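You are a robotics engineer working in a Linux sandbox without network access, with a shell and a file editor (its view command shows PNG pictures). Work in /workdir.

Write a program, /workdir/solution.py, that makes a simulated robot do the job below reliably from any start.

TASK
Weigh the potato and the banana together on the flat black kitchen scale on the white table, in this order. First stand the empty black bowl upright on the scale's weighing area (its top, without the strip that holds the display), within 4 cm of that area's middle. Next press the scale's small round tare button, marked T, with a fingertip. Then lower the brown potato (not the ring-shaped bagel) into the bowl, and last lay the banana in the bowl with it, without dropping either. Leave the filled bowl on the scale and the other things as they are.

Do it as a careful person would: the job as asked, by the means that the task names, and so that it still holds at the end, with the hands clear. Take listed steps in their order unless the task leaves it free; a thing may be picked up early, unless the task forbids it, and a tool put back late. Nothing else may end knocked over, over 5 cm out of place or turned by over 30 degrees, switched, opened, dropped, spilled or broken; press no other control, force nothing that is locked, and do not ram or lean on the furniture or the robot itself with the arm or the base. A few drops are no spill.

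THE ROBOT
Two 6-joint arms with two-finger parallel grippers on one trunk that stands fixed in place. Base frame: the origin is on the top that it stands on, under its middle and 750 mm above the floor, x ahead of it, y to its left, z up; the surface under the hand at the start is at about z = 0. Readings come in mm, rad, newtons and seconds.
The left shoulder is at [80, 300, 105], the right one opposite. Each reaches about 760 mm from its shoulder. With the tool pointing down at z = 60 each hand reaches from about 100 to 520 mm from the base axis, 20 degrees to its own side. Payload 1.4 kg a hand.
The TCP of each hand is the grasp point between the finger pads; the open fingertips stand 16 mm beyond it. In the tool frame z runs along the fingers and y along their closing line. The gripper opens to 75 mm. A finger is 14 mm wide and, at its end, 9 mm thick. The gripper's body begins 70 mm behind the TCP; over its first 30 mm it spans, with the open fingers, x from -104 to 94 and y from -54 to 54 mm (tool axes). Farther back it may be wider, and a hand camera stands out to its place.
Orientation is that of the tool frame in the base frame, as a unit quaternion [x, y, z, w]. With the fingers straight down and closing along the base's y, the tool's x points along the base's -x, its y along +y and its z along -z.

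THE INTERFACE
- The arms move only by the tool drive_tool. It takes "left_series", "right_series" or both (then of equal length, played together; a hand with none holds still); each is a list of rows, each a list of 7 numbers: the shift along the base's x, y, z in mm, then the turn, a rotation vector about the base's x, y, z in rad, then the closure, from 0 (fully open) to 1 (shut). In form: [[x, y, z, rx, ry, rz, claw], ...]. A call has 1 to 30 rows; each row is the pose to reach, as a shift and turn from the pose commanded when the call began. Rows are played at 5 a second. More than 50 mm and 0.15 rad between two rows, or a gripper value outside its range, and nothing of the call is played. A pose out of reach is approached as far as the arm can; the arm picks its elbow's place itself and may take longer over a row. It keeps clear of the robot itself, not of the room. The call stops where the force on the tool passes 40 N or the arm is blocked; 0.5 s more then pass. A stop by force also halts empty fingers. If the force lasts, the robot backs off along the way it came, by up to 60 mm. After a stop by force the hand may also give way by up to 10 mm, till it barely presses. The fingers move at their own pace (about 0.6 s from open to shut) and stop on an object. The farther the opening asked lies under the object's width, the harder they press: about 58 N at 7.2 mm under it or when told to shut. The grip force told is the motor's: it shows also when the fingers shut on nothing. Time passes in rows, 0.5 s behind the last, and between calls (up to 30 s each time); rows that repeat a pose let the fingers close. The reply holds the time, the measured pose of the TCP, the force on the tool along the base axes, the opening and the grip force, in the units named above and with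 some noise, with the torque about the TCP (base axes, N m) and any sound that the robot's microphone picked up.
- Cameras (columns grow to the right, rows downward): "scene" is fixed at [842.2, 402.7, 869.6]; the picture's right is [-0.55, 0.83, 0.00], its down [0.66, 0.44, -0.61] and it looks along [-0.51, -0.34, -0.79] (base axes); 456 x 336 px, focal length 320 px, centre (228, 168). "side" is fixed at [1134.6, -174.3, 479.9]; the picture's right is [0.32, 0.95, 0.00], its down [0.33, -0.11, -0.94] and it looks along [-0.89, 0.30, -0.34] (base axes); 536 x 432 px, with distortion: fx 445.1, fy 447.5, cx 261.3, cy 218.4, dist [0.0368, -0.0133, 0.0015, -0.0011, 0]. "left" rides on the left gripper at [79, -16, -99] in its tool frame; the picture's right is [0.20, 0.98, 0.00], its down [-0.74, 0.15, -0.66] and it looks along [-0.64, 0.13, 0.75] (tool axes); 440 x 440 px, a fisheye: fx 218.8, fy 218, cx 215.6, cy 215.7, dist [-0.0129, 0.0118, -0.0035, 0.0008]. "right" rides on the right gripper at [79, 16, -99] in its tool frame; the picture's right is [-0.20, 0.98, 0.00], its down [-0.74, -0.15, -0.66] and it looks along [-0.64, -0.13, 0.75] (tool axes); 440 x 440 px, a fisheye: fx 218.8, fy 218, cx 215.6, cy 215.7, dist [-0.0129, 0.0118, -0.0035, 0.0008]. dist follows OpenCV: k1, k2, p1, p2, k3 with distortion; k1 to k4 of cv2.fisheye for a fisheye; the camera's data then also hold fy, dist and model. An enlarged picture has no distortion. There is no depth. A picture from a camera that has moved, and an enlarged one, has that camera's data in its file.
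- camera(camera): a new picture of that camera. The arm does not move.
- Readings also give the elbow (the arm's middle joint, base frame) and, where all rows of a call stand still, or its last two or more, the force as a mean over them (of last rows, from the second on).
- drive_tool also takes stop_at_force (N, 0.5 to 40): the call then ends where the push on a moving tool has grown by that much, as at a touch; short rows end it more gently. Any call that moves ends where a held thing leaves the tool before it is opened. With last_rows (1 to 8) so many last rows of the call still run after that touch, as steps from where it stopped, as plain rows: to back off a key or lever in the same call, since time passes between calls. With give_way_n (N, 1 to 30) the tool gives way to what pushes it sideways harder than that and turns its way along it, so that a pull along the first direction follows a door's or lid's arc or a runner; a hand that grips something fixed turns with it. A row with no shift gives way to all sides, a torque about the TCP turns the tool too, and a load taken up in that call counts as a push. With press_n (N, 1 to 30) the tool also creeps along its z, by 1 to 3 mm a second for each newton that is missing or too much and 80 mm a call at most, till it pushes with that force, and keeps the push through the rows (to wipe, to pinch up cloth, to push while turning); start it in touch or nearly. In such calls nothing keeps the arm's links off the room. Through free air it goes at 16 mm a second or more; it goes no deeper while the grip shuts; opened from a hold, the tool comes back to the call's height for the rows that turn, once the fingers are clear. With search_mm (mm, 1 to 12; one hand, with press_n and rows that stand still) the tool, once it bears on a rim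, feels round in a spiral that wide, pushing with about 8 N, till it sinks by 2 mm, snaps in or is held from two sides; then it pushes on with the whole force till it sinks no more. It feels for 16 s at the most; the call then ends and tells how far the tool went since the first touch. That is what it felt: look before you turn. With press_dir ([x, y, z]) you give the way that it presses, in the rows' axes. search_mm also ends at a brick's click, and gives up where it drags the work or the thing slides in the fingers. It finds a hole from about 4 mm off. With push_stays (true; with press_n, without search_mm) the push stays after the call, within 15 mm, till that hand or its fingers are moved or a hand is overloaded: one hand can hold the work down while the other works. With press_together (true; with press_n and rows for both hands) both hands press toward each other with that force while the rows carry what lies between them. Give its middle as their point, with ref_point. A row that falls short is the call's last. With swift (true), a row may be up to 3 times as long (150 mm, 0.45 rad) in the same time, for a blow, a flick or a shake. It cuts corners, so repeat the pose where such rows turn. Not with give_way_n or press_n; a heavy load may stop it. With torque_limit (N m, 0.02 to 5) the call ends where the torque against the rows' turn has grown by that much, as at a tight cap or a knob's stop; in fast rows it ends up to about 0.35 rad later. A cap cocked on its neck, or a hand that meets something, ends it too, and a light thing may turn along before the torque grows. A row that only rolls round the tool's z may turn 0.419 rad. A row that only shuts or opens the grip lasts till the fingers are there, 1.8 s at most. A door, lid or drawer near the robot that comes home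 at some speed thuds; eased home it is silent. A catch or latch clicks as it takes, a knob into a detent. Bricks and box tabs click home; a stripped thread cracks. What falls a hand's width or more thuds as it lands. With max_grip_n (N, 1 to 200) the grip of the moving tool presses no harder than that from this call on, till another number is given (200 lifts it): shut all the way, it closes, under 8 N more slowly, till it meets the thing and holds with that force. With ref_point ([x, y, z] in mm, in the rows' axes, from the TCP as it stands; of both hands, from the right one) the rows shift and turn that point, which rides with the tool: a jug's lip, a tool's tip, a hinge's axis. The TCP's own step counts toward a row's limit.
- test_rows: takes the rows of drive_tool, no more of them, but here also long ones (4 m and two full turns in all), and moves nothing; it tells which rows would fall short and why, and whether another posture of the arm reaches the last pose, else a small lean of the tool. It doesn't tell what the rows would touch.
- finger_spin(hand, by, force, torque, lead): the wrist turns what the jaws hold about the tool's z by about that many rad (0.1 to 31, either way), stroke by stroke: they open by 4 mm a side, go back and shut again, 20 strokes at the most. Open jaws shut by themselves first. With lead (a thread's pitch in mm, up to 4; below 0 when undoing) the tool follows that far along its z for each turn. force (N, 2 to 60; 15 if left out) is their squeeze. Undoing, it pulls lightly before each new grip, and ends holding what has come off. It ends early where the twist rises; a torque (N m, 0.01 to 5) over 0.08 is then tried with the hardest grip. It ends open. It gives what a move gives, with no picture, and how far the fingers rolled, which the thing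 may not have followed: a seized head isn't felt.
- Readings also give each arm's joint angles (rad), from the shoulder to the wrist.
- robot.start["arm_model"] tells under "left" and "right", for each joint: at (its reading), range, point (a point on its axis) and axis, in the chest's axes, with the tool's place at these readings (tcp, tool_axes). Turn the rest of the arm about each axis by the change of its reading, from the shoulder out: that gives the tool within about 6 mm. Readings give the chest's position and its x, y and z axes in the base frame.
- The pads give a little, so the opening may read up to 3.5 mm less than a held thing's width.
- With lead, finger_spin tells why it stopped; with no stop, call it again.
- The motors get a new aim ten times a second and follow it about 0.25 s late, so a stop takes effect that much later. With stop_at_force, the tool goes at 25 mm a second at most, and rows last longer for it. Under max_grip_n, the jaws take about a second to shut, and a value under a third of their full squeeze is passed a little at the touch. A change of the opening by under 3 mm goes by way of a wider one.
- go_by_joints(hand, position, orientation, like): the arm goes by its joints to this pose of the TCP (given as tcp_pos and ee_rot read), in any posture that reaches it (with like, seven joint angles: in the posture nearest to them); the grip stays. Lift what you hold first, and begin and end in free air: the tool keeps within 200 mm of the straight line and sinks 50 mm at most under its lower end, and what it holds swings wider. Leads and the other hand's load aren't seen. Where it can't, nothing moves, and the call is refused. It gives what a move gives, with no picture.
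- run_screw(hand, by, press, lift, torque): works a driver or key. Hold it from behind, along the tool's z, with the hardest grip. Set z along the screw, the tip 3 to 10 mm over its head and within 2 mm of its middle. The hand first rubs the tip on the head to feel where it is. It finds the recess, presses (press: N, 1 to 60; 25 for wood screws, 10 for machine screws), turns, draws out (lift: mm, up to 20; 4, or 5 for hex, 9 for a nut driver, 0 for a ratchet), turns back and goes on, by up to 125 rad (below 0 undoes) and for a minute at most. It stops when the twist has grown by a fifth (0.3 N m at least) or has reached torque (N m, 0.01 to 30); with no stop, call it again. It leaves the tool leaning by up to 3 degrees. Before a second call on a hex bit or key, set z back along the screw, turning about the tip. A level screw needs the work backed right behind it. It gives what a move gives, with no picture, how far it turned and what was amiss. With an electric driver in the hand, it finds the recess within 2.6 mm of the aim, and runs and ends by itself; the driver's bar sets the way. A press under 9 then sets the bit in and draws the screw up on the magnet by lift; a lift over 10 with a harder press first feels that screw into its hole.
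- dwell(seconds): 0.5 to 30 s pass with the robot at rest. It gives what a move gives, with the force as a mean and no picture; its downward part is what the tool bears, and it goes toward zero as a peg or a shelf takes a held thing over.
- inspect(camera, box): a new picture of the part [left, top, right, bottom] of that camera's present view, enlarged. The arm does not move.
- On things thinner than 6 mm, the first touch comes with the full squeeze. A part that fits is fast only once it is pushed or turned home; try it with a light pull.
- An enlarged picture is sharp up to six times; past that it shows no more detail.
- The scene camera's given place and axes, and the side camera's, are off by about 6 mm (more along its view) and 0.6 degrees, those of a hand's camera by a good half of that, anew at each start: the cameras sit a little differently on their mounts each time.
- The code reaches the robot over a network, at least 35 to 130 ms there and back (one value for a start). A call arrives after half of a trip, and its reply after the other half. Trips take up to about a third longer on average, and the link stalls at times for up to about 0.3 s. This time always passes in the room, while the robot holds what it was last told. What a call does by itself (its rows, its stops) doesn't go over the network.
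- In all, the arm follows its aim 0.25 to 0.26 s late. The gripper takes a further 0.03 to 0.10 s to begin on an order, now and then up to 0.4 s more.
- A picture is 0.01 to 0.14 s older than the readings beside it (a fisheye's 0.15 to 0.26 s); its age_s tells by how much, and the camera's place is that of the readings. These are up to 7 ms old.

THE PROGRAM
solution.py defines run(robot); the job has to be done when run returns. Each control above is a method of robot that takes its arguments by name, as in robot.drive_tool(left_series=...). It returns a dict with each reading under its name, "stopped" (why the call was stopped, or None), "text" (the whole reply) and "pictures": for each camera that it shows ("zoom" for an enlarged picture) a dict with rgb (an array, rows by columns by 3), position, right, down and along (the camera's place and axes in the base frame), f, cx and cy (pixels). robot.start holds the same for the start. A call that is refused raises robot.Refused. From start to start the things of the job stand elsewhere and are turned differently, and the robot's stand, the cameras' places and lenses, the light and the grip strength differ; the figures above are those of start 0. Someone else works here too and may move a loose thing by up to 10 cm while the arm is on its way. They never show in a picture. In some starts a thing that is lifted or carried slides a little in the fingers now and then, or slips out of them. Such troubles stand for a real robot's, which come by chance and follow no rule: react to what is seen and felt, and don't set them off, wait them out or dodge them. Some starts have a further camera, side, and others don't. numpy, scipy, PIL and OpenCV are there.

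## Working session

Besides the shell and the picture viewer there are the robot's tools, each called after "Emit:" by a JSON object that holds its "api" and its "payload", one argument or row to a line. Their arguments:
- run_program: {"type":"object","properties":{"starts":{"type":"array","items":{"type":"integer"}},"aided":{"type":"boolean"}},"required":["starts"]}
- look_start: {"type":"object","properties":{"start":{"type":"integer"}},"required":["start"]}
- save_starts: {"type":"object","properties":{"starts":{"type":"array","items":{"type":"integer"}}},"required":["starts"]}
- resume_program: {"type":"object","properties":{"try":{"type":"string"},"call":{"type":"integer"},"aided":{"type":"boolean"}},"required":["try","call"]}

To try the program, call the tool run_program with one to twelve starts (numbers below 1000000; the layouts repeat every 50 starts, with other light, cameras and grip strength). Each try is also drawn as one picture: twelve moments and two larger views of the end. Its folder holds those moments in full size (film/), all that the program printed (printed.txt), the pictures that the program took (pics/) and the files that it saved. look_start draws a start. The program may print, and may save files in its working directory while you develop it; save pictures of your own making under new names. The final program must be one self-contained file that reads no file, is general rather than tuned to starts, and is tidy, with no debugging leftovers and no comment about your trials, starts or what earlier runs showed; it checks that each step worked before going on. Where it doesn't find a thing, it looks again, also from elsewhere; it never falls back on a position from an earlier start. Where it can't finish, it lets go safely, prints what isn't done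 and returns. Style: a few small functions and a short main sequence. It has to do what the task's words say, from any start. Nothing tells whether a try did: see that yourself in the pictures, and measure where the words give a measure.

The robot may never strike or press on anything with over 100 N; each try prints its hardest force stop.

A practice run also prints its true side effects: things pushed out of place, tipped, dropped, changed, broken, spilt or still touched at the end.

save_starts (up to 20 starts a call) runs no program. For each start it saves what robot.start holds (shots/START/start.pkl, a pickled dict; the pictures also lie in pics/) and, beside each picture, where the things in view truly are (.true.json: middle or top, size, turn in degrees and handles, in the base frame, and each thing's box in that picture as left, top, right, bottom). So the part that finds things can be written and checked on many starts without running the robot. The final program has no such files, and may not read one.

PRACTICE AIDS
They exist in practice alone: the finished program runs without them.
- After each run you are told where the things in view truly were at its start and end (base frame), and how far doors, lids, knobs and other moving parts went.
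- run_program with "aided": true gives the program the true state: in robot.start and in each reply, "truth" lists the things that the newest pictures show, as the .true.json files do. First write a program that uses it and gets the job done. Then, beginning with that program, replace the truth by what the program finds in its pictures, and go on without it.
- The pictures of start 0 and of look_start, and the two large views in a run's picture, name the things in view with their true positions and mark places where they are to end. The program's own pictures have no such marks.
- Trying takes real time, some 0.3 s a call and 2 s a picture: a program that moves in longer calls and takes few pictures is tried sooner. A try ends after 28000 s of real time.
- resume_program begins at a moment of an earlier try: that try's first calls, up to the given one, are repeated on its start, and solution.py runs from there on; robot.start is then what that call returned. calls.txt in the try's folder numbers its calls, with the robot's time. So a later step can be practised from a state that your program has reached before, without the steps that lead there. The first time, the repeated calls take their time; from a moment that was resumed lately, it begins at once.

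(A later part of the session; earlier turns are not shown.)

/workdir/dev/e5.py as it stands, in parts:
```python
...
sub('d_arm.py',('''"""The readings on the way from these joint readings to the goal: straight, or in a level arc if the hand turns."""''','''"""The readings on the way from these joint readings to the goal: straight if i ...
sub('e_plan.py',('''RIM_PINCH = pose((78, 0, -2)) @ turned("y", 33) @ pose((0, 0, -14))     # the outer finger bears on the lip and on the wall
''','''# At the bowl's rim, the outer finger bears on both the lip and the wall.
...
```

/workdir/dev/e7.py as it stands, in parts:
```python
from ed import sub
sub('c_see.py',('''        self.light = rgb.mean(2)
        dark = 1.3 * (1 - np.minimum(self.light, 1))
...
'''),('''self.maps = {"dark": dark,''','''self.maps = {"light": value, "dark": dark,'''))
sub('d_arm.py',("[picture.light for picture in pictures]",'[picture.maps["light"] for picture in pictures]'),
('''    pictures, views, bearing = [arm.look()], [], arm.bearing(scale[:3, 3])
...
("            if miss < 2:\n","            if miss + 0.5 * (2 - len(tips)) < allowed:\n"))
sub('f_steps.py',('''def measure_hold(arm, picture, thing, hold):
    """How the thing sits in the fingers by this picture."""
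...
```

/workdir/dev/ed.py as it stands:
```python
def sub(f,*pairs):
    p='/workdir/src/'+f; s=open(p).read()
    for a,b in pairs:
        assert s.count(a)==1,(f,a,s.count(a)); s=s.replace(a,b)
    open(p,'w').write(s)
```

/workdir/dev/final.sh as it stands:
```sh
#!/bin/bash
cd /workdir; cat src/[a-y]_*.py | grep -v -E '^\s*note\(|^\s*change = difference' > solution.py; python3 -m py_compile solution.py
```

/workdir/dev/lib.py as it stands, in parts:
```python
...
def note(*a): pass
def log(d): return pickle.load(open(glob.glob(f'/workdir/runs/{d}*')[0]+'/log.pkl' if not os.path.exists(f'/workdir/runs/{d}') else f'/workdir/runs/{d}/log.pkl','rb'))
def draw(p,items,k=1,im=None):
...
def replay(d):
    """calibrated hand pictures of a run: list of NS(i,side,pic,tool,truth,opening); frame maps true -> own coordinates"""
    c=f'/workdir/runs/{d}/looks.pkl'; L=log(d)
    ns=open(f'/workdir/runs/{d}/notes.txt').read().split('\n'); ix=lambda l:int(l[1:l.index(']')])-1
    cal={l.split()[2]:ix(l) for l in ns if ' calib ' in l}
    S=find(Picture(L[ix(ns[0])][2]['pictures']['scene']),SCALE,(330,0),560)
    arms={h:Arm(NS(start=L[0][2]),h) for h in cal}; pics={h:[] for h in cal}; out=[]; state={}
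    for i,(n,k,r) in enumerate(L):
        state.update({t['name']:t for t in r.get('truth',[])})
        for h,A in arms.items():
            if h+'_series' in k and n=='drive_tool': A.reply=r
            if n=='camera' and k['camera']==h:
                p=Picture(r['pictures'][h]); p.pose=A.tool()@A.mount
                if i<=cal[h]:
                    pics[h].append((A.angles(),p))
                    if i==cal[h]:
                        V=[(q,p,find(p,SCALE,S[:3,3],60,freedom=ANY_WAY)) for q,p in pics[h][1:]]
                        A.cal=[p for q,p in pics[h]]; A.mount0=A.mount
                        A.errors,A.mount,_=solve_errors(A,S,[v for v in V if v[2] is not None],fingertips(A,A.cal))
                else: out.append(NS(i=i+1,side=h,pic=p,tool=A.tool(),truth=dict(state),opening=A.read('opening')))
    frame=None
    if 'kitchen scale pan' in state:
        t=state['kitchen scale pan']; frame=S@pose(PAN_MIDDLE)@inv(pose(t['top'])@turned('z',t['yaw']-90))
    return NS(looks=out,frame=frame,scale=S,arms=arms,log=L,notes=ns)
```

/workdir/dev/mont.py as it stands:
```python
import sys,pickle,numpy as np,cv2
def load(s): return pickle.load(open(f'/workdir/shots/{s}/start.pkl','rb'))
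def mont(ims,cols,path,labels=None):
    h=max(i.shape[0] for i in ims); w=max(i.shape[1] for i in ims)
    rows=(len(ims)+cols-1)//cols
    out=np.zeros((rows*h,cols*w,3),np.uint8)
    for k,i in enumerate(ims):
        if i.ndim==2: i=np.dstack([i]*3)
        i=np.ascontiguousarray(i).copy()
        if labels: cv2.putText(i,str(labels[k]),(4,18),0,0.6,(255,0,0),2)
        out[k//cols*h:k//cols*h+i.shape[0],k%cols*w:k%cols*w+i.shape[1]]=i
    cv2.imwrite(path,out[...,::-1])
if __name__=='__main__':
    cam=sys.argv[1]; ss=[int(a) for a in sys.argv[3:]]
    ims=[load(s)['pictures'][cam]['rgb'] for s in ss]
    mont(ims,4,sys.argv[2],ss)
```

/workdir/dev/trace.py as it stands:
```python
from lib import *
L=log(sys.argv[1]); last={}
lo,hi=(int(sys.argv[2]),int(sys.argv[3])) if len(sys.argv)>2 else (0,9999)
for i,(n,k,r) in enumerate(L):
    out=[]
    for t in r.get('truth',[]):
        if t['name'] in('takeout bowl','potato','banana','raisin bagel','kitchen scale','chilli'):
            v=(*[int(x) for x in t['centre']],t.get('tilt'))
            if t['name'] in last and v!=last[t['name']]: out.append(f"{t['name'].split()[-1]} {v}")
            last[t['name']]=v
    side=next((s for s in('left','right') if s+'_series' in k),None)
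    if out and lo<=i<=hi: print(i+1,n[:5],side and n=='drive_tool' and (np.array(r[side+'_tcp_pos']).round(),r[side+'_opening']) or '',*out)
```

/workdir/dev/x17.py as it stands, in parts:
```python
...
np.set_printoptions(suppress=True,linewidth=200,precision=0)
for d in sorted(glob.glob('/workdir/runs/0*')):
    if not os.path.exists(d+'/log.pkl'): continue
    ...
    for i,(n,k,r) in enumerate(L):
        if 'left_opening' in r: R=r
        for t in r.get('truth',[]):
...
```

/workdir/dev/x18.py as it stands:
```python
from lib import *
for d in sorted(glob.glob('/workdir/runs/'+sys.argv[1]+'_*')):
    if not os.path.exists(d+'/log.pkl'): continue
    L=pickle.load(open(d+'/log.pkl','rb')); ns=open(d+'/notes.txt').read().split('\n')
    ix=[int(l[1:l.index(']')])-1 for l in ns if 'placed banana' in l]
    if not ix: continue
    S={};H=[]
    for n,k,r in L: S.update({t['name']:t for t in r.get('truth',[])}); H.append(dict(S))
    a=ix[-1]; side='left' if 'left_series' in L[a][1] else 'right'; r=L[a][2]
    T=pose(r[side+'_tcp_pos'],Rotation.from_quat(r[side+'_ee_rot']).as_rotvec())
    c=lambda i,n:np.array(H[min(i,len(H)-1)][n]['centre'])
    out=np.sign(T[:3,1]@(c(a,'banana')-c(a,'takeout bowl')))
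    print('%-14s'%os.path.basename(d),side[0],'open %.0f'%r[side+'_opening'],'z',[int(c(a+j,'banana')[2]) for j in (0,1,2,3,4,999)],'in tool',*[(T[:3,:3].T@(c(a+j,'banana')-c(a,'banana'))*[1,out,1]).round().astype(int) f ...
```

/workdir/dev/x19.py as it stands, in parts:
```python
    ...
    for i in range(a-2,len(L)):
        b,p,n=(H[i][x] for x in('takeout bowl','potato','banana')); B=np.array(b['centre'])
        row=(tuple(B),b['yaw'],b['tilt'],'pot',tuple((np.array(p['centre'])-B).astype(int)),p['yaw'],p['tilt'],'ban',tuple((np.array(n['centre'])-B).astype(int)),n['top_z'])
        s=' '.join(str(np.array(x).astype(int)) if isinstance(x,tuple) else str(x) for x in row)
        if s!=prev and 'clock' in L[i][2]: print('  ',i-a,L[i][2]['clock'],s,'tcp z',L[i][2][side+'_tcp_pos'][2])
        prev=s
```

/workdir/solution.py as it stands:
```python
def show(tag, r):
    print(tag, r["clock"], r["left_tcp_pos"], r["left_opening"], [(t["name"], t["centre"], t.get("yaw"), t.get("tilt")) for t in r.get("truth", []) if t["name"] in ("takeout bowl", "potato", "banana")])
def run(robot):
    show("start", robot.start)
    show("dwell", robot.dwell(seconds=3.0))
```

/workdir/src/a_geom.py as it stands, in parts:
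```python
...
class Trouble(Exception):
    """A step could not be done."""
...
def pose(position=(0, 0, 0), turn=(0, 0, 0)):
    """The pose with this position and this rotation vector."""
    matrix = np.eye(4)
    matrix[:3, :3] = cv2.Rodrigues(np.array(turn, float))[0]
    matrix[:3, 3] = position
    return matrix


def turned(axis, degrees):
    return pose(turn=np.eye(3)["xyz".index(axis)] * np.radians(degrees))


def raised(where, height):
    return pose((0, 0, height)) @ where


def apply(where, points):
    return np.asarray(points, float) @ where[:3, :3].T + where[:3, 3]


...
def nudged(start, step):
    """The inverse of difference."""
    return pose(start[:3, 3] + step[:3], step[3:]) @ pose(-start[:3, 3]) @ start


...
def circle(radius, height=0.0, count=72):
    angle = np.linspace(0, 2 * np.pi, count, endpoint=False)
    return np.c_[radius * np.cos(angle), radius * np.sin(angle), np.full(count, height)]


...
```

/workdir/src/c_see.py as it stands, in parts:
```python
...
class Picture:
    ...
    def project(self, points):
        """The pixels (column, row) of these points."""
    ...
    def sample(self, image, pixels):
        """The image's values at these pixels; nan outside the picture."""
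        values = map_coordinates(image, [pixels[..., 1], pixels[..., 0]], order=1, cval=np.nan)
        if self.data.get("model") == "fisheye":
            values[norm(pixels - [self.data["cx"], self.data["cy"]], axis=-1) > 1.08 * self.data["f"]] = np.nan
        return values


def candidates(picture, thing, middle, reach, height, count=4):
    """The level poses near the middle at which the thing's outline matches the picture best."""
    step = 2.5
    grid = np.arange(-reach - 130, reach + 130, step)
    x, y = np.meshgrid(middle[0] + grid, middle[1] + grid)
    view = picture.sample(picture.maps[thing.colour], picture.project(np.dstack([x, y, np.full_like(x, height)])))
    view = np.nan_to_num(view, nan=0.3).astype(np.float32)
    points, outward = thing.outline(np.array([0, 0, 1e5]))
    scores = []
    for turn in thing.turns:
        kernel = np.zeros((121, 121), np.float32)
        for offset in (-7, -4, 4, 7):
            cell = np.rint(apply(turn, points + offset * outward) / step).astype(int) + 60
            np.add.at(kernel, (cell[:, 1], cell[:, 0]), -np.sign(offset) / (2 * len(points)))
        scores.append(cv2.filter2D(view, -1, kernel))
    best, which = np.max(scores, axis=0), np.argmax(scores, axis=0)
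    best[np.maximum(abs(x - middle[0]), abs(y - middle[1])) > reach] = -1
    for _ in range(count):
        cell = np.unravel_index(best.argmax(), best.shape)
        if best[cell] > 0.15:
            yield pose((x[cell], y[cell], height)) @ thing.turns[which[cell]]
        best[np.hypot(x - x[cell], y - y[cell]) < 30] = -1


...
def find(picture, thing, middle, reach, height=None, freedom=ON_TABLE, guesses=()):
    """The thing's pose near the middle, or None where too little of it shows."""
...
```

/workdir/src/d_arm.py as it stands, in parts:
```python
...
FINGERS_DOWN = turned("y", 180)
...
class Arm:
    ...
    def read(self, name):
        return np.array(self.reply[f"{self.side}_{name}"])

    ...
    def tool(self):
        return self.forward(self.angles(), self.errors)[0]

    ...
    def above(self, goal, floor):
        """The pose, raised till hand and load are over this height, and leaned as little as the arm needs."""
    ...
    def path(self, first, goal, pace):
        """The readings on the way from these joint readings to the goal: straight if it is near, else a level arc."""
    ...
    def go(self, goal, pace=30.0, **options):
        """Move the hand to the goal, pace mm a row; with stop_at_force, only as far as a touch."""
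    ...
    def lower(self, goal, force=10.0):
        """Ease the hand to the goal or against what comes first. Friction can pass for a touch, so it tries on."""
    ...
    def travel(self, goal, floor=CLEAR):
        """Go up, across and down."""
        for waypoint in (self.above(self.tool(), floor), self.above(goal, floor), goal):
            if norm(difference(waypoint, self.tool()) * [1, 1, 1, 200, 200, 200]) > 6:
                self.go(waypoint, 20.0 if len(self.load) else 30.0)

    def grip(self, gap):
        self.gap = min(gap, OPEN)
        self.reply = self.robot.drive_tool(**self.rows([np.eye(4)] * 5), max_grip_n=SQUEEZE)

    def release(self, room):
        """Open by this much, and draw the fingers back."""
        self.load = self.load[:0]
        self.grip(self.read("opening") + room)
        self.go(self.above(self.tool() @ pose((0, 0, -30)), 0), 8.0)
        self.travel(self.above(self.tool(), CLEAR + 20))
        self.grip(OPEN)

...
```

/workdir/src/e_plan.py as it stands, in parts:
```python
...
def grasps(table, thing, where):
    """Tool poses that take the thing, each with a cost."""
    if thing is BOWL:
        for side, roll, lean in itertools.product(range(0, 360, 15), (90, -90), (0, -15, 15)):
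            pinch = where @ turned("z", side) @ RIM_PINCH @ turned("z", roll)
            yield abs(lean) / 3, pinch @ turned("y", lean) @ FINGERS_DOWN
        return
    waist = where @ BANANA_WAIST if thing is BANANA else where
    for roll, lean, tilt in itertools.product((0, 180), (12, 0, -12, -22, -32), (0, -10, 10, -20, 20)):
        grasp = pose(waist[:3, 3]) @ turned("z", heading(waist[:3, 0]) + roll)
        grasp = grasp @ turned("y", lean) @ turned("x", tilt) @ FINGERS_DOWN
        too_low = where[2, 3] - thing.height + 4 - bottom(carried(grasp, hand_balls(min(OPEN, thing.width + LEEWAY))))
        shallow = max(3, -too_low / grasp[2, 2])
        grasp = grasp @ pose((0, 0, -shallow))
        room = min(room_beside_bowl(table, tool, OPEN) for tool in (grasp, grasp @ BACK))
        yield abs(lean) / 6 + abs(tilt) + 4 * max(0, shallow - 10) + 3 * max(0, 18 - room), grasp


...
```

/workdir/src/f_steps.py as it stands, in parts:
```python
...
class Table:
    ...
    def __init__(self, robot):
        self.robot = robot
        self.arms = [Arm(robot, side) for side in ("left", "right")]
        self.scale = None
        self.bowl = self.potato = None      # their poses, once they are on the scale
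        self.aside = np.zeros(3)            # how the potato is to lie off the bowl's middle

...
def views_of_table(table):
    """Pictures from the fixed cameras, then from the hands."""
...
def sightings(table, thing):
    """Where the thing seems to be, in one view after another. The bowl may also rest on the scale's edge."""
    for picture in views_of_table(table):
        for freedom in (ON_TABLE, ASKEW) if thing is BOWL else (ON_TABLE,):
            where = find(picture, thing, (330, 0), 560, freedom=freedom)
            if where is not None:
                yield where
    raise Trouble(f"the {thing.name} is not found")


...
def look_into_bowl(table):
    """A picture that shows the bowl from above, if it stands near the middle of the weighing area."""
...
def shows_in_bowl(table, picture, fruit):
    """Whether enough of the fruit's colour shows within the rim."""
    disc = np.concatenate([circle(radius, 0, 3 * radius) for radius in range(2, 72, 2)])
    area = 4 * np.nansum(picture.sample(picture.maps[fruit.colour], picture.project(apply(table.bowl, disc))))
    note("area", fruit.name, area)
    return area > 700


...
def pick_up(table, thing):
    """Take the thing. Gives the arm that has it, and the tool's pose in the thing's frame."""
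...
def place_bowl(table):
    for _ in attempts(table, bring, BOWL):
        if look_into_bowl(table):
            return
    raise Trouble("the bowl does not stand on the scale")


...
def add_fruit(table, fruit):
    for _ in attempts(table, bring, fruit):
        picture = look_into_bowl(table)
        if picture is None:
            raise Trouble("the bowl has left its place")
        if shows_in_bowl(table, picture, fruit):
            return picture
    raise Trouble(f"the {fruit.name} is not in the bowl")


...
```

```bash
cd /workdir/dev; cat > x20.py <<'E'
from lib import *
tot={}
for d in sorted(glob.glob('/workdir/runs/0*')):
    if not os.path.exists(d+'/notes.txt') or os.path.basename(d)[:3] in('012','013'): continue
    L=pickle.load(open(d+'/log.pkl','rb')); ns=open(d+'/notes.txt').read().split('\n')
    if len(L[0])!=3: continue
    ix=lambda key:[int(l[1:l.index(']')])-1 for l in ns if key in l]
    P={n:(ix('placed '+n) or [9999])[-1] for n in('bowl','potato','banana')}
    last=None
    for i,(n,k,r) in enumerate(L):
        if 'left_opening' in r: R=r
        T={t['name']:t for t in r.get('truth',[])}
        if 'takeout bowl' in T and i>P['bowl']:
            t=T['takeout bowl']; ph=[n for n in P if P[n]<i][-1]
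            if last:
                j,t0,R0=last; dv=np.array(t['centre'])-t0['centre']; z=min(X[s+'_tcp_pos'][2] for s in('left','right') for X in(R,R0) if norm(np.array(X[s+'_tcp_pos'])[:2]-t0['centre'][:2])<140) if any(norm(np.array(X[s+'_tcp_pos'])[:2]-t0['centre'][:2])<140 for s in('left','right') for X in(R,R0)) else 999
                if z>120:
                    tot[ph]=tot.get(ph,0)+R['clock']-R0['clock']
                    if norm(dv)>1.8: print(os.path.basename(d),ph,'step',i-P[ph],dv,t['yaw']-t0['yaw'],'tcp z',z,'dt %.1f'%(R['clock']-R0['clock']),'stem',T.get('banana',{}).get('top_z'),'open',R0['left_opening'],R['left_opening'])
            last=(i,t,R)
print(tot)
E
python3 x20.py
```

```text
009_start14 banana step 7 [7. 4. 0.] -2.0 tcp z 157.0 dt 4.1 stem 126.0 open 74.5 74.5
009_start3 bowl step 36 [ 5.  5. 11.] 0.0 tcp z 999 dt 2.4 stem 35.0 open 74.6 74.6
009_start3 bowl step 38 [  1.   4. -12.] 1.0 tcp z 999 dt 2.3 stem 35.0 open 74.6 74.6
010_start28 banana step 4 [0. 8. 0.] -2.0 tcp z 123.9 dt 1.0 stem 120.0 open 34.1 34.1
010_start3 bowl step 42 [1. 2. 2.] 0.0 tcp z 999 dt 2.4 stem 35.0 open 74.5 74.5
010_start3 bowl step 43 [ 0.  0. -2.] 1.0 tcp z 999 dt 2.2 stem 35.0 open 74.5 74.5
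011_start15 banana step 5 [-2.  9.  0.] -3.0 tcp z 143.5 dt 2.4 stem 126.0 open 34.4 74.6
011_start19 banana step 8 [12. 14.  0.] 5.0 tcp z 154.0 dt 4.3 stem 139.0 open 74.6 74.6
015_start714 banana step 5 [-1. 10.  0.] -3.0 tcp z 148.4 dt 1.6 stem 125.0 open 35.0 75.0
019_start1253 bowl step 43 [1. 2. 1.] 1.0 tcp z 999 dt 2.6 stem 35.0 open 74.6 74.6
019_start26 banana step 5 [ 28. 160. -18.] -65.0 tcp z 150.5 dt 2.2 stem 109.0 open 33.3 74.9
{'bowl': 3675.999999999998, 'potato': 2637.3000000000006, 'banana': 605.1999999999996}
```

```bash
cd /workdir/dev; cp -r ../src ../src_v019; python3 - <<'E'
from ed import sub
sub('d_arm.py',
('''        """Open by this much, and draw the fingers back."""
        self.load = self.load[:0]
        self.grip(self.read("opening") + room)
        self.go(self.above(self.tool() @ pose((0, 0, -30)), 0), 8.0)
''','''        """Open by this much and draw the fingers back, in two stages so that they take nothing along."""
        self.load = self.load[:0]
        for back in (8, 22):
            self.grip(self.read("opening") + room)
            self.go(self.above(self.tool() @ pose((0, 0, -back)), 0), 8.0)
'''))
sub('c_see.py',
('''def candidates(picture''','''def area(picture, thing, where, radius):
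    """How many square mm of the thing's colour show on the level disc of this radius."""
    disc = np.concatenate([circle(ring, 0, 3 * ring) for ring in range(2, radius, 2)])
    return 4 * np.nansum(picture.sample(picture.maps[thing.colour], picture.project(apply(where, disc))))


def candidates(picture'''))
sub('e_plan.py',
('''            yield abs(lean) / 3, pinch @ turned("y", lean) @ FINGERS_DOWN''',
'''            in_the_way = area(table.sighting, BANANA, where @ turned("z", side) @ pose((55, 0, -8)), 30)
            yield abs(lean) / 3 + in_the_way / 10, pinch @ turned("y", lean) @ FINGERS_DOWN'''))
sub('f_steps.py',
('''        self.scale = None
''','''        self.sighting = None                # the picture in which a thing was last sought
        self.scale = None
'''),
('''    for picture in views_of_table(table):''','''    for table.sighting in views_of_table(table):'''),
('''where = find(picture, thing, (330, 0), 560''','''where = find(table.sighting, thing, (330, 0), 560'''),
('''    """Whether enough of the fruit's colour shows within the rim."""
    disc = np.concatenate([circle(radius, 0, 3 * radius) for radius in range(2, 72, 2)])
    area = 4 * np.nansum(picture.sample(picture.maps[fruit.colour], picture.project(apply(table.bowl, disc))))
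    note("area", fruit.name, area)
    return area > 700
''','''    note("area", fruit.name, area(picture, fruit, table.bowl, 72))
    return area(picture, fruit, table.bowl, 72) > 700
'''),
('''        if look_into_bowl(table):
            return
''','''        picture = look_into_bowl(table)
        if picture:
            return picture
'''),
('''        picture = look_into_bowl(table)
        if picture is None:
            raise Trouble("the bowl has left its place")
''','''        picture = look_into_bowl(table) or place_bowl(table)
'''))
E
cat > offscale.py <<'E'

_bring = bring
_done = []
def bring(table, thing):
    _bring(table, thing)
    if thing is BOWL and not _done:
        _done.append(table.arms[0].taken_at if table.arms[0].taken_at is not None else table.arms[1].taken_at)
    if thing is BANANA and len(_done) == 1:
        _done.append(1)
        note("INJECT take the filled bowl off")
        arm, hold = pick_up(table, BOWL)
        side = apply(inv(table.scale), _done[0][:3, 3])[1]
        goal = arm.taken_at.copy()
        goal[:3, 3] += table.scale[:3, :3] @ (20, 185 * np.sign(side), -18)
        goal = nudged(goal, np.zeros(6))
        arm.travel(arm.above(raised(goal, 50), 0), 52)
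        arm.lower(goal)
        arm.release(30)
        note("INJECT over")
E
./build.sh dev/offscale.py; echo ok
```

```text
ok
```

Emit:
{"api": "run_program", "payload": {
  "starts": [26,1003,578,1307],
  "aided": true
}}

```text
start 26: the program ran to its end; ended at 382 s after 206 calls; force stops 0; side effects: none; picture: runs/022_start26/film.png
truly, at the start (base frame, mm): takeout bowl middle [337.0, 327.0, 35.0], turned 60.0 degrees; kitchen scale pan top [412.0, 30.0, 18.0], turned 90.0 degrees; kitchen scale tare button middle [516.0, 85.0, 19.0], slid to -0.0 (shut 0.0, open 2.0); potato middle [457.0, -255.0, 24.0], turned -33.0 degrees; banana middle [205.0, 108.0, 16.0]; wide usb plug middle [404.0, -338.0, 3.0], turned 40.0 degrees; cross screwdriver middle [340.0, -510.0, 15.0], turned -172.0 degrees; raisin bagel middle [240.0, -93.0, 19.0]; kitchen scale middle [430.0, 30.0, 9.0], turned 90.0 degrees; chilli middle [241.0, 22.0, 9.0], turned 180.0 degrees; long usb cable middle [112.0, -420.0, 2.0]; carrot middle [360.0, 650.0, 16.0], turned -105.0 degrees; apple middle [230.0, 590.0, 33.0], turned -150.0 degrees; laptop power button middle [280.0, -629.0, 9.0], slid to -0.0 (shut 0.0, open 2.0); onion middle [120.0, 550.0, 39.0], turned -170.0 degrees
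truly, at the end (base frame, mm): takeout bowl middle [414.0, 28.0, 53.0], turned 53.0 degrees; kitchen scale pan top [412.0, 30.0, 18.0], turned 90.0 degrees; kitchen scale tare button middle [516.0, 85.0, 19.0], slid to -0.0 (shut 0.0, open 2.0); potato middle [432.0, 41.0, 46.0], turned 142.0 degrees; banana middle [387.0, 29.0, 59.0]; cross screwdriver middle [340.0, -510.0, 15.0], turned -172.0 degrees; apple middle [230.0, 590.0, 33.0], turned -150.0 degrees; wide usb plug middle [404.0, -338.0, 3.0], turned 40.0 degrees; long usb cable middle [112.0, -420.0, 2.0]; onion middle [120.0, 550.0, 39.0], turned -170.0 degrees; laptop power button middle [280.0, -629.0, 9.0], slid to -0.0 (shut 0.0, open 2.0); carrot middle [360.0, 650.0, 16.0], turned -105.0 degrees; tape wad middle [5.0, -408.0, 4.0], turned 150.0 degrees; pencil middle [114.0, -670.0, 4.0], turned 156.0 degrees; paper cup middle [-20.0, 530.0, 56.0], turned 180.0 degrees; laptop lid middle [212.0, -795.0, 121.0], turned to 108.1 degrees (shut 0.0, open 125.0)
truly, parts that move: kitchen scale tare button slides from 0 (shut) to 2 (open) mm: -0 at the start, -0 to 2 on the way, -0 at the end; laptop power button slides from 0 (shut) to 2 (open) mm: -0 at the start, -0 to -0 on the way, -0 at the end; laptop lid turns from 0 (shut) to 125 (open) degrees: 108.1 at the start, 108.1 to 108.1 on the way, 108.1 at the end
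Done: the potato and the banana are in the tared bowl on the scale.

start 1003: the program ran to its end; ended at 355 s after 199 calls; force stops 0; side effects: none; picture: runs/022_start1003/film.png
truly, at the start (base frame, mm): takeout bowl middle [448.0, 273.0, 35.0], turned 79.0 degrees; kitchen scale pan top [362.0, -20.0, 18.0], turned 90.0 degrees; kitchen scale tare button middle [466.0, 35.0, 19.0], slid to -0.0 (shut 0.0, open 2.0); potato middle [288.0, -174.0, 24.0], turned 4.0 degrees; banana middle [155.0, 58.0, 16.0]; wide usb plug middle [354.0, -388.0, 3.0], turned 40.0 degrees; raisin bagel middle [190.0, -143.0, 19.0]; kitchen scale middle [380.0, -20.0, 9.0], turned 90.0 degrees; cross screwdriver middle [290.0, -560.0, 15.0], turned -172.0 degrees; carrot middle [310.0, 600.0, 16.0], turned -105.0 degrees; apple middle [180.0, 540.0, 33.0], turned -150.0 degrees; chilli middle [191.0, -28.0, 9.0], turned 180.0 degrees; long usb cable middle [62.0, -470.0, 2.0]; onion middle [70.0, 500.0, 39.0], turned -170.0 degrees
truly, at the end (base frame, mm): takeout bowl middle [360.0, -20.0, 53.0], turned 65.0 degrees; kitchen scale pan top [362.0, -20.0, 18.0], turned 90.0 degrees; kitchen scale tare button middle [466.0, 35.0, 19.0], slid to -0.0 (shut 0.0, open 2.0); potato middle [380.0, -31.0, 46.0], turned 60.0 degrees; banana middle [336.0, -15.0, 44.0]; apple middle [180.0, 540.0, 33.0], turned -150.0 degrees; wide usb plug middle [354.0, -388.0, 3.0], turned 40.0 degrees; cross screwdriver middle [290.0, -560.0, 15.0], turned -172.0 degrees; carrot middle [310.0, 600.0, 16.0], turned -105.0 degrees; onion middle [70.0, 500.0, 39.0], turned -170.0 degrees; long usb cable middle [62.0, -470.0, 2.0]; raisin bagel middle [190.0, -143.0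, 19.0]; pencil middle [64.0, -720.0, 4.0], turned 156.0 degrees; laptop lid middle [162.0, -845.0, 121.0], turned to 108.1 degrees (shut 0.0, open 125.0); laptop middle [307.0, -845.0, 8.0], turned 90.0 degrees; chilli middle [191.0, -28.0, 9.0], turned 180.0 degrees
truly, parts that move: kitchen scale tare button slides from 0 (shut) to 2 (open) mm: -0 at the start, -0 to 2 on the way, -0 at the end; laptop lid turns from 0 (shut) to 125 (open) degrees: 108.1 at the start, 108.1 to 108.1 on the way, 108.1 at the end; laptop power button slides from 0 (shut) to 2 (open) mm: -0 at the start, -0 to -0 on the way, -0 at the end; clamp jaw slides from -27 (shut) to 30 (open) mm: -0.8 at the start, -0.8 to -0.8 on the way, -0.8 at the end
Done: the potato and the banana are in the tared bowl on the scale.

start 578: the program ran to its end; ended at 316 s after 170 calls; force stops 0; side effects: none; picture: runs/022_start578/film.png
truly, at the start (base frame, mm): takeout bowl middle [510.0, 298.0, 35.0], turned -9.0 degrees; kitchen scale pan top [412.0, 30.0, 18.0], turned 90.0 degrees; kitchen scale tare button middle [516.0, 85.0, 19.0], slid to -0.0 (shut 0.0, open 2.0); potato middle [416.0, -156.0, 24.0], turned -54.0 degrees; banana middle [205.0, 108.0, 16.0]; wide usb plug middle [404.0, -338.0, 3.0], turned 40.0 degrees; cross screwdriver middle [340.0, -510.0, 15.0], turned -172.0 degrees; raisin bagel middle [240.0, -93.0, 19.0]; kitchen scale middle [430.0, 30.0, 9.0], turned 90.0 degrees; chilli middle [241.0, 22.0, 9.0], turned 180.0 degrees; long usb cable middle [112.0, -420.0, 2.0]; carrot middle [360.0, 650.0, 16.0], turned -105.0 degrees; apple middle [230.0, 590.0, 33.0], turned -150.0 degrees; laptop power button middle [280.0, -629.0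, 9.0], slid to -0.0 (shut 0.0, open 2.0)
truly, at the end (base frame, mm): takeout bowl middle [411.0, 22.0, 53.0], turned -18.0 degrees; kitchen scale pan top [412.0, 30.0, 18.0], turned 90.0 degrees; kitchen scale tare button middle [516.0, 85.0, 19.0], slid to -0.0 (shut 0.0, open 2.0); potato middle [422.0, 7.0, 46.0], turned 39.0 degrees; banana middle [423.0, 50.0, 58.0]; cross screwdriver middle [340.0, -510.0, 15.0], turned -172.0 degrees; apple middle [230.0, 590.0, 33.0], turned -150.0 degrees; long usb cable middle [112.0, -420.0, 2.0]; onion middle [120.0, 550.0, 39.0], turned -170.0 degrees; wide usb plug middle [404.0, -338.0, 3.0], turned 40.0 degrees; carrot middle [360.0, 650.0, 16.0], turned -105.0 degrees; laptop power button middle [280.0, -629.0, 9.0], slid to -0.0 (shut 0.0, open 2.0); tape wad middle [5.0, -408.0, 4.0], turned 150.0 degrees; pencil middle [114.0, -670.0, 4.0], turned 156.0 degrees; paper cup middle [-20.0, 530.0, 56.0], turned 180.0 degrees; laptop lid middle [212.0, -795.0, 121.0], turned to 108.1 degrees (shut 0.0, open 125.0)
truly, parts that move: kitchen scale tare button slides from 0 (shut) to 2 (open) mm: -0 at the start, -0 to 2 on the way, -0 at the end; laptop power button slides from 0 (shut) to 2 (open) mm: -0 at the start, -0 to -0 on the way, -0 at the end; laptop lid turns from 0 (shut) to 125 (open) degrees: 108.1 at the start, 108.1 to 108.1 on the way, 108.1 at the end; clamp release lever turns from 0 (shut) to 20 (open) degrees: -0 at the start, -0 to -0 on the way, -0 at the end
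Trouble: the left arm does not reach [377. 264. 106.].
Done: the potato and the banana are in the tared bowl on the scale.

start 1307: the program ran to its end; ended at 303 s after 171 calls; force stops 0; side effects: none; picture: runs/022_start1307/film.png
truly, at the start (base frame, mm): takeout bowl middle [396.0, 321.0, 35.0], turned -23.0 degrees; kitchen scale pan top [362.0, 80.0, 18.0], turned 90.0 degrees; kitchen scale tare button middle [466.0, 135.0, 19.0], slid to -0.0 (shut 0.0, open 2.0); potato middle [259.0, -195.0, 24.0], turned 108.0 degrees; banana middle [155.0, 158.0, 16.0]; wide usb plug middle [354.0, -288.0, 3.0], turned 40.0 degrees; cross screwdriver middle [290.0, -460.0, 15.0], turned -172.0 degrees; kitchen scale middle [380.0, 80.0, 9.0], turned 90.0 degrees; chilli middle [191.0, 72.0, 9.0], turned 180.0 degrees; raisin bagel middle [190.0, -43.0, 19.0]; laptop power button middle [230.0, -579.0, 9.0], slid to -0.0 (shut 0.0, open 2.0); long usb cable middle [62.0, -370.0, 2.0]; carrot middle [310.0, 700.0, 16.0], turned -105.0 degrees; apple middle [180.0, 640.0, 33.0], turned -150.0 degrees
truly, at the end (base frame, mm): takeout bowl middle [359.0, 71.0, 53.0], turned -26.0 degrees; kitchen scale pan top [362.0, 80.0, 18.0], turned 90.0 degrees; kitchen scale tare button middle [466.0, 135.0, 19.0], slid to -0.0 (shut 0.0, open 2.0); potato middle [365.0, 58.0, 46.0], turned 19.0 degrees; banana middle [371.0, 97.0, 56.0]; cross screwdriver middle [290.0, -460.0, 15.0], turned -172.0 degrees; laptop power button middle [230.0, -579.0, 9.0], slid to -0.0 (shut 0.0, open 2.0); wide usb plug middle [354.0, -288.0, 3.0], turned 40.0 degrees; apple middle [180.0, 640.0, 33.0], turned -150.0 degrees; long usb cable middle [62.0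, -370.0, 2.0]; carrot middle [310.0, 700.0, 16.0], turned -105.0 degrees; onion middle [70.0, 600.0, 39.0], turned -170.0 degrees; pencil middle [64.0, -620.0, 4.0], turned 156.0 degrees; laptop lid middle [162.0, -745.0, 121.0], turned to 108.1 degrees (shut 0.0, open 125.0); laptop middle [307.0, -745.0, 8.0], turned 90.0 degrees; tape wad middle [-45.0, -358.0, 4.0], turned 150.0 degrees
truly, parts that move: kitchen scale tare button slides from 0 (shut) to 2 (open) mm: -0 at the start, -0 to 2 on the way, -0 at the end; laptop power button slides from 0 (shut) to 2 (open) mm: -0 at the start, -0 to -0 on the way, -0 at the end; laptop lid turns from 0 (shut) to 125 (open) degrees: 108.1 at the start, 108.1 to 108.1 on the way, 108.1 at the end
Trouble: the left arm does not reach [327. 307. 107.].
Done: the potato and the banana are in the tared bowl on the scale.
```

```bash
cd /workdir/dev; python3 rep.py 022 | grep -v '!!' | cut -c1-150; python3 x18.py 022; for s in 26 1003; do echo == $s; sed -n '/INJECT take/,$p' ../runs/022_start$s/notes.txt | cut -c1-130 | grep -v -E "passes|lower|find scale"; a=$(grep "INJECT take" ../runs/022_start$s/notes.txt | sed 's/\[\([0-9]*\)\].*/\1/'); python3 trace.py 022_start$s $a 999 | sed 's/potato.*//; s/banana.*//' | grep bowl | awk '{printf "%s ", $1} {sub(/.*bowl/,""); printf "%s; ", $0}'; echo; done
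```

```text
022_start1003  l open 27 z [75, 65, 68, 63, 62, 44] in tool [ 5 -2  9] [ 5 -2  5] [ 38 -45  -9] bowl 3 5 12 pot r 4
022_start1307  l open 26 z [70, 63, 64, 62, 62, 56] in tool [ 4 -1  6] [ 8 -2  1] [ 11 -15   1] bowl 2 4 5 pot r 11
022_start26    l open 26 z [76, 68, 67, 67, 67, 59] in tool [5 0 7] [ 6 -1  8] [ 24 -40 -17] bowl 4 4 5 pot r 11
022_start578   l open 27 z [74, 62, 64, 62, 62, 58] in tool [ 9 -5  8] [10 -6  4] [  7 -18   5] bowl 6 7 7 pot r 8
== 26
[133] INJECT take the filled bowl off
[136] find bowl [38. 24. 21. 19.] [409.8  15.5  70. ]
[136] find bowl [-175. -202. -215. -231.] [ 82.8 313.2 165.6]
[137] find bowl [37. 26. 21. 19.] [409.7  15.4  70. ]
[137] find bowl [-171. -212. -217. -229.] [ 82.7 313.3 164.9]
[138] find bowl [73. 18. 16. 11.] [342.3  37.3  70. ]
[139] plan bowl left 12.62 [292.5  87.   74.3] [ 22.  -22.  -47.8] [344.8  84.1  74.3] [ 22.  -22.  -47.8]
[143] find bowl [ 89.  25. -33. -50.] [402.8  34.3  87.8]
[143] seen [60.5 -2.9 -0.2] [-0.  -0.6 -0. ]
[144] plan bowl right 31.01 [384.7 -33.6  74.1] [  8.5  30.  -47.7] [376.3 -33.6  74.3] [  8.   30.  -47.8]
[150] find bowl [   34.    33.   -31.   -58. -1305.] [397.3  25.5  88.6]
[150] find bowl [ 91.  19.  10. -35.] [407.4  34.9  90.9]
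[151] plan bowl right 31.30 [425.6 -33.1  74.3] [ -8.2  29.9 -47.8] [412.7 -33.6  74.3] [ -8.   30.  -47.8]
[155] find bowl [  72.   72.  -28. -100.] [401.   34.1  88.7]
[155] seen [-6.4 -0.8  0.7] [ 0.8  0.3 -0. ]
[159] gripped 11.2 24.3
[164]    !! drive_tool stopped in row 2 (right hand): the force on the tool changed by as much as was asked; the commanded pose no
[165]    !! drive_tool stopped in row 3 (right hand): the force on the tool changed by as much as was asked; the commanded pose no
[166]    !! drive_tool stopped in row 4 (right hand): the force on the tool changed by as much as was asked; the commanded pose no
[173] INJECT over
[175] find bowl [18. 15. 12. 11.] [368.7 -13.4  88. ]
[177] find bowl [20. 20. 19. 11.] [392.1 -20.   88. ]
[179] find bowl [15. 13. 12. 12. 12.] [375.4  59.1  88. ]
[181] find bowl [84. 23. 23.  9.] [442. 201.  70.]
[182] plan bowl left 19.94 [442.  271.3  56.3] [  0.  -31.  -47.8] [394.5 104.8  74.3] [  0.  -31.  -47.8]
[185] find bowl [ 66.  66.  21. -10. -35.] [433.3 208.5  66.7]
[185] seen [-8.7  7.5 -3.3] [-0.3 -0.1  0. ]
[189] gripped 10.9 22.0
[197] placed bowl [394.9  34.4  87.7]
[206] find bowl [69. 69. 69. 69.] [402.1  35.6  88. ]
[206] bowl off 3.11
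[206] area banana 3509.1768
[206] area potato 2449.7092
159  (420, 31, 53, 0) ; 160  (422, 25, 76, 3) ; 161  (422, 25, 86, 3) ; 162  (443, 216, 95, 22) ; 163  (444, 218, 95, 23) ; 164  (446, 214, 84, 21) ; 165  (445, 208, 73, 19) ; 166  (442, 200, 57, 15) ; 167  (449, 203, 35, 0) ; 168  (449, 204, 35, 0) ; 189  (455, 202, 37, 2) ; 190  (458, 208, 57, 1) ; 192  (458, 208, 94, 3) ; 193  (413, 28, 90, 2) ; 195  (414, 27, 81, 2) ; 196  (414, 27, 78, 2) ; 197  (415, 27, 56, 2) ; 198  (414, 28, 53, 0) ; 
== 1003
[131] INJECT take the filled bowl off
[134] find bowl [30. 29. 20. 11.] [390.  -33.7  70. ]
[134] find bowl [  -9.  -25. -203. -355.] [ 322.  -600.6   70.8]
[135] find bowl [29. 27. 19.  9.] [ 325.9 -563.2   70. ]
[135] find bowl [  -8.  -27. -191. -353.] [ 322.  -599.7   70.9]
[136] find bowl [64. 32. 27.  8.] [397.7 -39.7  70. ]
[137] plan bowl right 14.42 [336.7 -74.9  74.3] [ 26.9  15.5 -47.8] [299.4 -65.3  74.3] [ 26.9  15.5 -47.8]
[140] find bowl [ 77.  77.  18. -66. -67.] [373.4 -30.1  86.8]
[140] seen [-24.3   9.6  -1.2] [ 0.3  0.2 -0. ]
[141] plan bowl right 13.74 [323.6 -79.8  74.2] [ 21.8  22.2 -47.8] [310.6 -79.9  74.3] [ 22.   22.  -47.8]
[145] find bowl [ 80.  80.   7. -58. -85.] [373.  -30.4  86.3]
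[145] seen [-0.4 -0.2 -1.7] [-0.1 -0.1  0. ]
[150] gripped 10.6 22.0
[162] INJECT over
[164] find bowl [18. 12.  8.] [338.4 -71.9  88. ]
[166] find bowl [18. 16. 16. 11.  9.] [361.5 -28.8  88. ]
[168] find bowl [16. 12. 11.  8.  8.] [340.5 -48.8  88. ]
[170] find bowl [88. 29. 18.  9.] [400.8 150.3  70. ]
[171] plan bowl right 32.06 [419.   82.4  56.3] [  6.5  32.8 -46.2] [378.6 -98.1  74.3] [  6.5  32.8 -46.2]
[174] find bowl [  93.   93.   90. -736.] [401.8 148.8  72.5]
[174] seen [ 1.  -1.5  2.5] [1.  0.1 0. ]
[181] gripped 10.7 24.4
[190] placed bowl [360.1 -28.6  88.9]
[199] find bowl [65. 65. 63. 62.] [365.8 -27.1  88. ]
[199] bowl off 1.14
[199] area banana 4083.227
[199] area potato 3197.5093
150  (373, -30, 54, 1) ; 151  (367, -37, 72, 3) ; 152  (367, -37, 89, 3) ; 153  (393, 151, 85, 1) ; 154  (395, 154, 35, 1) ; 155  (396, 155, 36, 1) ; 156  (396, 155, 35, 0) ; 181  (402, 156, 36, 1) ; 182  (401, 151, 54, 1) ; 184  (402, 151, 87, 1) ; 185  (363, -24, 84, 1) ; 187  (360, -23, 75, 0) ; 188  (360, -22, 75, 0) ; 189  (360, -22, 53, 0) ; 190  (360, -20, 54, 1) ; 191  (360, -20, 53, 0) ; Traceback (most recent call last):
  File "/workdir/dev/rep.py", line 15, in <module>
    s+=f" bowl z{c(b,'takeout bowl')[2]:.0f} t{tilt(b,b+1)} {off(b+4)} t{tilt(b+4,p-3)} pot z{c(p,'potato')[2]:.0f} t{tilt(p-3,p+4)} {off(p+4)} ban z{c(a,'banana')[2]:.0f}>{c(a+1,'banana')[2]:.0f}>{c(9999,'banana')[2]:.0f} t{tilt(p+4,9999)} {off(9999)}"
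                                                                         ~~~~^^^^^^^^^
  File "/workdir/dev/rep.py", line 14, in <lambda>
    tilt=lambda i,j:max(h['takeout bowl']['tilt'] for h in H[i:j])
                    ~~~^^^^^^^^^^^^^^^^^^^^^^^^^^^^^^^^^^^^^^^^^^^
ValueError: max() iterable argument is empty
```

```bash
cd /workdir/dev; python3 - <<'E'
import pickle,glob,numpy as np
for d in sorted(glob.glob('/workdir/runs/022*')):
    L=pickle.load(open(d+'/log.pkl','rb')); ns=open(d+'/notes.txt').read().split('\n'); S={};H=[]
    for n,k,r in L: S.update({t['name']:t for t in r.get('truth',[])}); H.append(dict(S))
    for key in('bowl','potato'):
        a=[int(l[1:l.index(']')])-1 for l in ns if 'placed '+key in l][0]
        print(d[-9:],key,[(np.array(H[a+j]['takeout bowl']['centre'])-H[a]['takeout bowl']['centre']).astype(int).tolist()+[H[a+j]['takeout bowl']['tilt']] for j in (1,2,3,4,7)])
E
./final.sh; cd ..; wc -l solution.py; grep -n -E "note|_LOG|pickle|open\(|truth" solution.py; awk 'length>120' solution.py; python3 -m pyflakes solution.py 2>&1 | head -3; md5sum solution.py
```

```text
start1003 bowl [[1, 1, -2, 0], [1, 1, -2, 0], [1, 1, -2, 0], [1, 1, -2, 0], [1, 1, -2, 0]]
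start1003 potato [[3, -2, 0, 0], [2, -2, 0, 0], [2, -2, 0, 0], [2, -2, 0, 0], [2, -2, 0, 0]]
start1307 bowl [[0, 0, -2, 0], [0, 0, -2, 0], [0, 0, -2, 0], [0, 0, -2, 0], [0, 0, -2, 0]]
start1307 potato [[0, 0, 0, 0], [0, 0, 0, 0], [0, 0, 0, 0], [0, 0, 0, 0], [0, 0, 0, 0]]
2_start26 bowl [[1, 1, -3, 0], [1, 1, -3, 0], [1, 1, -3, 0], [1, 1, -3, 0], [1, 1, -3, 0]]
2_start26 potato [[2, 1, 0, 0], [2, 1, 0, 0], [2, 1, 0, 0], [2, 1, 0, 0], [2, 1, 0, 0]]
_start578 bowl [[1, 1, -2, 0], [1, 1, -2, 0], [1, 1, -2, 0], [1, 1, -2, 0], [1, 1, -2, 0]]
_start578 potato [[3, 1, 0, 0], [3, 1, 0, 0], [4, 1, 0, 0], [4, 1, 0, 0], [4, 1, 0, 0]]
965 solution.py
python3.13: No module named pyflakes
287a4818600fe2e64454d99c9a88302d  solution.py
```

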